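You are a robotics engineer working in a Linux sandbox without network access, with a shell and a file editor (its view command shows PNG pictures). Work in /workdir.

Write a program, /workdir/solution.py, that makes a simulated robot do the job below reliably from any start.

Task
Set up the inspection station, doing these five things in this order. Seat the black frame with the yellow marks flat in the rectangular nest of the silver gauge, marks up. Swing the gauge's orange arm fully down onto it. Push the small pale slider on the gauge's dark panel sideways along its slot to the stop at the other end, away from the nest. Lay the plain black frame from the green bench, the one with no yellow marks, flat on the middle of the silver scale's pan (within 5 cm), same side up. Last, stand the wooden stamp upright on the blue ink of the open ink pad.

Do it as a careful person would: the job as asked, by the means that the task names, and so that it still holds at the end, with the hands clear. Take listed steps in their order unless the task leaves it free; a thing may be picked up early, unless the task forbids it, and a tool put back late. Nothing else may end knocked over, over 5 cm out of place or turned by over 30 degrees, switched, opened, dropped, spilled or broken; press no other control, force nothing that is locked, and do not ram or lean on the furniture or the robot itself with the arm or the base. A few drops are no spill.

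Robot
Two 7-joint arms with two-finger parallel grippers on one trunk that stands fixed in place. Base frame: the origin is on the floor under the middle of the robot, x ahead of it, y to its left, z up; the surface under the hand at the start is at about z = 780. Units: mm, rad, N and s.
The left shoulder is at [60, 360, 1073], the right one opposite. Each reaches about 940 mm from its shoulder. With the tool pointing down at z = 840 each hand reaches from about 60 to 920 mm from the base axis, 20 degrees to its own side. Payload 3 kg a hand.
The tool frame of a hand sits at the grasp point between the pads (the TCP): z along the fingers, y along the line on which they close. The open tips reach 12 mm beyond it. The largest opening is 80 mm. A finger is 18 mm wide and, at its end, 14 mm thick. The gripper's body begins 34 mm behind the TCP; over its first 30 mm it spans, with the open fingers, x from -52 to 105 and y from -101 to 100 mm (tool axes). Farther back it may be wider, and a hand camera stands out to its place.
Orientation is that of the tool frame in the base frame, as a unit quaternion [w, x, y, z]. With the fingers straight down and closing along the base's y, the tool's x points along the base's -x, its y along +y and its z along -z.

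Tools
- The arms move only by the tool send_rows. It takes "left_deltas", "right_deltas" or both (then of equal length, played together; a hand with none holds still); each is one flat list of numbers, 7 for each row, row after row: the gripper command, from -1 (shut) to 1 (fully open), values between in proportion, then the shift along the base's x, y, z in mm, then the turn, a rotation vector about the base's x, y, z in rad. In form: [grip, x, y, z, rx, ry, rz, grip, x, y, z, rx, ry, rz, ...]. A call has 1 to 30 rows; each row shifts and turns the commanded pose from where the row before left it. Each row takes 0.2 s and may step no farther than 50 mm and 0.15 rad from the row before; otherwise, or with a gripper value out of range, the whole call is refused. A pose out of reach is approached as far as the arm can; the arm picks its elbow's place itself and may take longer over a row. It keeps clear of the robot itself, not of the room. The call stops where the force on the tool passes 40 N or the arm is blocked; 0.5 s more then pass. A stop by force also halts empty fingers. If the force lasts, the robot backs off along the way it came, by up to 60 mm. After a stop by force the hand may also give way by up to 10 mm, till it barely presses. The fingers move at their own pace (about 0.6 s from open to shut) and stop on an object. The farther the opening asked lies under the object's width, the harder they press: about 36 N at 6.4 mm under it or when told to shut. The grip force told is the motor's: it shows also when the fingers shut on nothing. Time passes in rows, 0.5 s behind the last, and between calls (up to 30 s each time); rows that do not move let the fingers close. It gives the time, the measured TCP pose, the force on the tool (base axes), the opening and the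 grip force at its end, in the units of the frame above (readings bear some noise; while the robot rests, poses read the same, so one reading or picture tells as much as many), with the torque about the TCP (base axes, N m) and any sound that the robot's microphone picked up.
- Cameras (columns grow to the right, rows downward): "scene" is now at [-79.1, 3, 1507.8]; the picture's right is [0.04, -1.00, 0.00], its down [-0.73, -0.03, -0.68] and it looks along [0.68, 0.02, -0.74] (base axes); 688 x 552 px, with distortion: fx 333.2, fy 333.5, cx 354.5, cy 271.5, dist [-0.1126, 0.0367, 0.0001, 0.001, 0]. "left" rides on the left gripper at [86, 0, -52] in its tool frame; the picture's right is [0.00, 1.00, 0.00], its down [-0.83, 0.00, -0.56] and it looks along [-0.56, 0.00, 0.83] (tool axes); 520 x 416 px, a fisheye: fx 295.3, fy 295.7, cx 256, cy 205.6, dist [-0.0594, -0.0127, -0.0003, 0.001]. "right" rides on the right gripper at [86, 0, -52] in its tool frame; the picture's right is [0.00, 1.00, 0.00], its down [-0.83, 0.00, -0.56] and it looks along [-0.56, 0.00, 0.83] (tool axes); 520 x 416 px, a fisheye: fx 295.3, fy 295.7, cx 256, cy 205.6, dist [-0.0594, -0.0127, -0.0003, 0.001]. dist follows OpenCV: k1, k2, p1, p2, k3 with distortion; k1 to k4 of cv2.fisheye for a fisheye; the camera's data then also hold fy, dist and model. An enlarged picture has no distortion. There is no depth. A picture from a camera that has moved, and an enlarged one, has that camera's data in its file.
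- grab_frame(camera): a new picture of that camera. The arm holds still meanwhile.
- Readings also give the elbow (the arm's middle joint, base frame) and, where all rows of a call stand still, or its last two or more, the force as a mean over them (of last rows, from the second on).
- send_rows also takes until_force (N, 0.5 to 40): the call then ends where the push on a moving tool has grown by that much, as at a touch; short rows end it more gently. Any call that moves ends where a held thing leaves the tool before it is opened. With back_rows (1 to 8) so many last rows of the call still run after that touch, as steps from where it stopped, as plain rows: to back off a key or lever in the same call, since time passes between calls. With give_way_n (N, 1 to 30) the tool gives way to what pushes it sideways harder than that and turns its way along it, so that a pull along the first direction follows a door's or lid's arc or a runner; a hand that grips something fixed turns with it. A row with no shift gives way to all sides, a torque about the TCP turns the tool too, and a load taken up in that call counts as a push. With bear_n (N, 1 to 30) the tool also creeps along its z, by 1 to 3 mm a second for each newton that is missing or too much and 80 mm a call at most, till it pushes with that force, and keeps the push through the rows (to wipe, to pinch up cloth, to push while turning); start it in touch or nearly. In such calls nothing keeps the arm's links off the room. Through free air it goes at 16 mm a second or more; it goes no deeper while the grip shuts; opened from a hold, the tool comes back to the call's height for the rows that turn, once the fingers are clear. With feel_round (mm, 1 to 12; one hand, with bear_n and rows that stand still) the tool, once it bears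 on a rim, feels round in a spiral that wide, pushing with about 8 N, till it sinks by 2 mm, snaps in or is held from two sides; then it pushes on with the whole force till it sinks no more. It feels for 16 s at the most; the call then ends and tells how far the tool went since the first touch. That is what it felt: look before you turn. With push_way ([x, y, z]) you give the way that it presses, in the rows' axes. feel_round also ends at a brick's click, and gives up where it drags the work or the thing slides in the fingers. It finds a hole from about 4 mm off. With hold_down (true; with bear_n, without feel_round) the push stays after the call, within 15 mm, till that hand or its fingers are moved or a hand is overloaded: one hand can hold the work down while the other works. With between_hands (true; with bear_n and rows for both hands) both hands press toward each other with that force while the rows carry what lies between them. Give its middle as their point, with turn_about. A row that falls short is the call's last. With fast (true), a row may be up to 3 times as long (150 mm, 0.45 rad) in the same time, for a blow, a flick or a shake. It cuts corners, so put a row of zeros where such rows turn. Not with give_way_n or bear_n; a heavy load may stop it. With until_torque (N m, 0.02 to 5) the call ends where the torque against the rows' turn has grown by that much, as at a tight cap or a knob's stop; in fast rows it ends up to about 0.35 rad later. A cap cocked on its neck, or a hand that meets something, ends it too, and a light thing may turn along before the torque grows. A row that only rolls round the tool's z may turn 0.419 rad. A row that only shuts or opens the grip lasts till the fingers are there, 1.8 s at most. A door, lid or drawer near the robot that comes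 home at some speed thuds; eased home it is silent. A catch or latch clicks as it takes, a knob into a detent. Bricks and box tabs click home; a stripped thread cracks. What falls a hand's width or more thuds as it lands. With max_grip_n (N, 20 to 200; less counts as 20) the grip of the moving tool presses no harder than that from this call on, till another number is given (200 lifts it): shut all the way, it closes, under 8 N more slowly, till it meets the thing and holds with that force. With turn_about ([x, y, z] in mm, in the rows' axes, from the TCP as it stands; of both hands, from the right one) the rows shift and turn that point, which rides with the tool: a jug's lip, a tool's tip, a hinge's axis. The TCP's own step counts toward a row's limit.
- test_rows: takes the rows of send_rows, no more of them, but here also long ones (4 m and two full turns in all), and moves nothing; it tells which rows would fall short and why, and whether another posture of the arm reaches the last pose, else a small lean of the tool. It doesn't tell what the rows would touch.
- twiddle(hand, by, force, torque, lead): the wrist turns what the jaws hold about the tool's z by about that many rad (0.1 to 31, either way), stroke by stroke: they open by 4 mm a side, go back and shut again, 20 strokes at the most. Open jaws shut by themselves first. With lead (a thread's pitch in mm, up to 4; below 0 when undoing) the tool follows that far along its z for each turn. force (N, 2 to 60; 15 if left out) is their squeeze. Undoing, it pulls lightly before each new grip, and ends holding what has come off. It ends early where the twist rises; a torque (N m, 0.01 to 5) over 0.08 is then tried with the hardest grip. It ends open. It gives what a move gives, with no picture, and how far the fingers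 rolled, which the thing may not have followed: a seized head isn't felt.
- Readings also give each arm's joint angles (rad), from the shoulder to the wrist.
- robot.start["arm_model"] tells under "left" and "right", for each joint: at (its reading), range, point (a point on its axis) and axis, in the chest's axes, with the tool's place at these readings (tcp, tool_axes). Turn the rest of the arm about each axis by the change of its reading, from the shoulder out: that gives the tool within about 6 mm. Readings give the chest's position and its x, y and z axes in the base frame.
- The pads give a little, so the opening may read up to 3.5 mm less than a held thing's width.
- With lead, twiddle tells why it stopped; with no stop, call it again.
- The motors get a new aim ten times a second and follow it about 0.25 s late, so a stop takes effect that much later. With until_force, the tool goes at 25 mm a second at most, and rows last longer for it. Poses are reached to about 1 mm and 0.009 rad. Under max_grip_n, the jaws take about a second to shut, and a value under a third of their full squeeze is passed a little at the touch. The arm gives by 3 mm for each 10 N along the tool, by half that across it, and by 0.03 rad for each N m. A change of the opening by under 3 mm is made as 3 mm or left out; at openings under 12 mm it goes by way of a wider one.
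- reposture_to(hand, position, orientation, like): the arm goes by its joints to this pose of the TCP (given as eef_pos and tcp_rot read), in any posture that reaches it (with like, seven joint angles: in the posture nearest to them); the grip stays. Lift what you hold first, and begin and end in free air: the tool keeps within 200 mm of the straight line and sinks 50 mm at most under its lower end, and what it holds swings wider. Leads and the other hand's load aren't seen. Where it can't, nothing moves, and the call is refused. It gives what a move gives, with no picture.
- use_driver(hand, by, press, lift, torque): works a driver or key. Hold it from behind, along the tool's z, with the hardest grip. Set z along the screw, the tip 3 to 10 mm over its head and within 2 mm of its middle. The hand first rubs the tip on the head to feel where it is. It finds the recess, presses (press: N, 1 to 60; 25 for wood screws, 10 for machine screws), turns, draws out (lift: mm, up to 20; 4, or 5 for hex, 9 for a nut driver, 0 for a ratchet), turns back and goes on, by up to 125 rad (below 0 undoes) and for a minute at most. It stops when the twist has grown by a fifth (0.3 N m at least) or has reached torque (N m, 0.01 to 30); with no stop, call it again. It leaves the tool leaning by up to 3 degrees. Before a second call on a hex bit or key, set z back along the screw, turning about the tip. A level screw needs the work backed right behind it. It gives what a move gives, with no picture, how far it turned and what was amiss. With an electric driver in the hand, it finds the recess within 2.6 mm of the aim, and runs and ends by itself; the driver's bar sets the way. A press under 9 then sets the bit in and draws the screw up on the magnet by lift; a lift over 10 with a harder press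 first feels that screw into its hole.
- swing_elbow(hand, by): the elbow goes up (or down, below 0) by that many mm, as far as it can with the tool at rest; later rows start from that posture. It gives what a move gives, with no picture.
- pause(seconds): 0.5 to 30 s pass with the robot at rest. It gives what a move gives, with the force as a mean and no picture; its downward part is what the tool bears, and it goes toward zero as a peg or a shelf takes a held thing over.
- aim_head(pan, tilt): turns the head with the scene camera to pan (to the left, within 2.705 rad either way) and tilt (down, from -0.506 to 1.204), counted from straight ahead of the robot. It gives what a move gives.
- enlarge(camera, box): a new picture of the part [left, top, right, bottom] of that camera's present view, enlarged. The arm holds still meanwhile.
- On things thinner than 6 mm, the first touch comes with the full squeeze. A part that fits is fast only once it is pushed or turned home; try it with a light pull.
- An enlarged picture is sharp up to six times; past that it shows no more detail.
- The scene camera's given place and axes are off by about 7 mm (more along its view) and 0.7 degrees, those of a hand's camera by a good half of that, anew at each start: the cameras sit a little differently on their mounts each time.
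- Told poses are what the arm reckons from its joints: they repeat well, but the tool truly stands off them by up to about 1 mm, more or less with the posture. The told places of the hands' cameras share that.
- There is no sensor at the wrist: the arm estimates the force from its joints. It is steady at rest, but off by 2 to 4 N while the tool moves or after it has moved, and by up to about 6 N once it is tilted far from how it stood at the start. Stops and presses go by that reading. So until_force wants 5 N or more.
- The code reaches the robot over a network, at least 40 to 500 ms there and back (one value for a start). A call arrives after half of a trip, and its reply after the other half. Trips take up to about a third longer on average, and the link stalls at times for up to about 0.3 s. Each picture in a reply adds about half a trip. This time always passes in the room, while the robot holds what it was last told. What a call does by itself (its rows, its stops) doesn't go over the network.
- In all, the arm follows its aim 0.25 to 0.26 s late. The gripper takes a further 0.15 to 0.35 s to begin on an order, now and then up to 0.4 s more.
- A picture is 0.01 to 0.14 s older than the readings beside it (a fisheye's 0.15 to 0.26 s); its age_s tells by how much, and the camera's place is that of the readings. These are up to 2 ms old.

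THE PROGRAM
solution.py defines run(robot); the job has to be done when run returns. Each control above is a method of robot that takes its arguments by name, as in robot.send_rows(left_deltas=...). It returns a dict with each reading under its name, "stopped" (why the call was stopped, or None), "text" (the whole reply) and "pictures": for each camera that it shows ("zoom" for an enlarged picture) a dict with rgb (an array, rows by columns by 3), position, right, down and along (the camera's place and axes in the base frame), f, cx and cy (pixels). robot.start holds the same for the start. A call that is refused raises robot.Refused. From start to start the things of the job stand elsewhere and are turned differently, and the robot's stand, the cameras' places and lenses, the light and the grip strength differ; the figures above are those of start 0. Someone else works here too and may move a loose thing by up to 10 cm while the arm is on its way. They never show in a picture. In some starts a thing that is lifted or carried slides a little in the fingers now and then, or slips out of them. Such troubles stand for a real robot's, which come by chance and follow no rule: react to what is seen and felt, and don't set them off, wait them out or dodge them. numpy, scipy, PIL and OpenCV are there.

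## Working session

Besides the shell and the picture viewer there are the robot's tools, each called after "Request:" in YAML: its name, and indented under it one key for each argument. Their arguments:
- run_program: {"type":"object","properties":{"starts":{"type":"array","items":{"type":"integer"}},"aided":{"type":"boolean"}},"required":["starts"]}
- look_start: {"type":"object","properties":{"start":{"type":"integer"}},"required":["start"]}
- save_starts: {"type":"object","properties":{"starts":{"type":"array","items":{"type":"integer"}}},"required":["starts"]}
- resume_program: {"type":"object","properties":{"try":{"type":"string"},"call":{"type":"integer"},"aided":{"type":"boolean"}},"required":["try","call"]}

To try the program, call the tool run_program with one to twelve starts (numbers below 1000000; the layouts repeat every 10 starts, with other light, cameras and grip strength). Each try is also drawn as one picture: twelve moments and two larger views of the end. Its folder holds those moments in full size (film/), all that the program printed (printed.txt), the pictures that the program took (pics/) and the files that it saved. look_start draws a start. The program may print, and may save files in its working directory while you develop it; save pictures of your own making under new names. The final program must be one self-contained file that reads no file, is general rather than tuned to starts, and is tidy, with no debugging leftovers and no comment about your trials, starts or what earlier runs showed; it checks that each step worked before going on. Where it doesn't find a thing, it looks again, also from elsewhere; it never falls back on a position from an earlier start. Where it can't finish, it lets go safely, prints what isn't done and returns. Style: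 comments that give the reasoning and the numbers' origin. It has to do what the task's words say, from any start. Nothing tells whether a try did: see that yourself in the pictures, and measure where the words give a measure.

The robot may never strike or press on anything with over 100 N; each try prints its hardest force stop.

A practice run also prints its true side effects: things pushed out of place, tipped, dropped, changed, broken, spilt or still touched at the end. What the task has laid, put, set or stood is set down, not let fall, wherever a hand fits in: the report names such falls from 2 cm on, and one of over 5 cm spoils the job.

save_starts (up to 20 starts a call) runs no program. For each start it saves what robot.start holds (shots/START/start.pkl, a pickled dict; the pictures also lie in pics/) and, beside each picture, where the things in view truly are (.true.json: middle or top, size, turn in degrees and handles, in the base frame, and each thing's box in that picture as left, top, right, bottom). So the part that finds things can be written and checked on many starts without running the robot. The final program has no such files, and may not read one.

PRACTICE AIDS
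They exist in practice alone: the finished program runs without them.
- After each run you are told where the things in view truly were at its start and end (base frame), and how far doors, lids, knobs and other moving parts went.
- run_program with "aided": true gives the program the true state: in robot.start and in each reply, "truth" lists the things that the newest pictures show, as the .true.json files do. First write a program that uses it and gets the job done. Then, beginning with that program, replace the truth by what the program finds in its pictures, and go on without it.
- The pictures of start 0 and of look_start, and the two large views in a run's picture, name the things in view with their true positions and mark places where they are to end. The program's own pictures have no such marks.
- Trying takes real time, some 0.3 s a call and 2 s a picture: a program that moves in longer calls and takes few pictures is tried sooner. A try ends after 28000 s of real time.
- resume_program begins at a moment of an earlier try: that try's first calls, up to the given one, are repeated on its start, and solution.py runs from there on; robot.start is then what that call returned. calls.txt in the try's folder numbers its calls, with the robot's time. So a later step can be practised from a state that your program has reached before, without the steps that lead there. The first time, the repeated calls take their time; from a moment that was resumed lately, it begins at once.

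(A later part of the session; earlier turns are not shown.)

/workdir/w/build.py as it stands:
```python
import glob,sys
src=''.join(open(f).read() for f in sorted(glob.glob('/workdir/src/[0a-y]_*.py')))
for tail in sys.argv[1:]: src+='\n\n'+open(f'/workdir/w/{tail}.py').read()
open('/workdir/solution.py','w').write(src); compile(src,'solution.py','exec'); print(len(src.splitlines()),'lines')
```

```bash
cd /workdir && python3 w/sumlog.py 019 8; grep -h "plan \|across" runs/019*/log.txt | cut -c1-160
```

```text
== 019_start50 
   [86s #35]   rows right {}  the held thing left the tool [260.6, -33.5, 901.9] F [1.6, -5.4, -0.1] w 6.0 {}
   [86s #35] put TROUBLE the right hand lost its hold
   [230s #95]   inhand 0.85 0.82 d (0.6 0.2 0.5 -0.1 0.2) at (497.0 -80.5 839.4 0.6 107.5) ERR(-1.2 -0.5 2.6 -0.0 4.5) w 30.0
   [326s #133]   inhand 0.98 0.98 d (-0.5 -0.6 -0.3 0.0 0.4) at (429.8 310.5 850.3 -134.6 20.2) ERR(1.3 0.9 -0.1 -0.6 4.2) w 30.0
   [329s #135]   inhand 0.93 0.93 d (-0.5 -0.6 -0.3 0.0 0.4) at (430.0 310.2 812.1 -134.6 20.2) ERR(1.5 0.6 -0.3 -0.6 4.2) w 30.0
   [395s #168]   measure stamp 1.00 (249.2 66.8 789.3 4.3 1.0) ERR(-3.5 0.9 -4.7 -1.7 1.0)
     cal(-0.0 -0.6 -0.0) | lay 131 right (288.8 306.2 814.4 135.0 107.6) | setup the right hand lost its hold | dev1.0 | stamp 4 R pad | dev1.1 | RESULT True 1 (833.0 0.0) | dev0.7 | lay 82 right (497.0 -80.0 814.4 -0.0 107.6) | dev1.7 | stamp 48 L bench | cal(0.0 -1.0) | stamp 1 L pad | dev1.5 | RESULT True 2 (833.0 0.0) | [407s #170] END real 421
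== 019_start53 OverflowError: cannot convert float infinity to integer
     cal(-0.8 0.6 0.4) | [63s #26] END real 75
== 019_start58 OverflowError: cannot convert float infinity to integer
     cal(1.1 -0.4) | [67s #26] END real 77
[107s #44] across stamp 0.99 free ERR(-0.1 -0.4 -0.8 -0.1 0.3) dev 1.0 now (259.9 -40.4 780.0 -87.0 0.0) ERR(-0.1 -0.4 0.0 -0.0 0.0)
[107s #45] plan stamp 4 right pad (0.0 0.0 60.0) from (376.9 58.0 840.0 35.0 -0.0 0.0) to (466.1 65.6 854.0 121.6 -0.0 0.0)
[161s #68] across stamp 0.84 free ERR(-0.6 -0.2 -0.3 1.1 1.0) dev 1.1 now (253.5 66.0 794.0 8.9 0.0) ERR(-0.5 -0.0 0.0 1.9 0.0)
[181s #74] across stamp 0.85 free ERR(-0.4 -0.2 0.2 1.8 0.7) dev 0.7 now (253.6 65.9 794.0 9.1 0.0) ERR(-0.4 -0.1 0.0 2.1 0.0)
[258s #106] across stamp 0.88 free ERR(0.9 0.3 1.8 0.0 -0.6) dev 1.7 now (497.7 -78.2 814.4 0.5 107.6) ERR(0.5 0.4 0.6 0.0 -0.4)
[274s #115] plan stamp 48 left bench (-4.3 0.0 61.1) from (579.3 -49.3 800.0 49.8 17.6 0.0) to (363.4 -9.8 849.3 54.8 -70.0 0.0)
[347s #145] plan stamp 1 left pad (0.0 0.0 60.0) from (370.7 -8.0 840.0 -37.1 -0.0 0.0) to (352.2 -56.9 854.0 -25.8 -0.0 0.0)
[395s #168] across stamp 0.98 free ERR(-0.6 -0.4 -1.4 -0.4 0.1) dev 1.5 now (251.5 65.8 794.0 -174.2 0.0) ERR(-0.5 -0.2 0.0 -0.2 0.0)
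```

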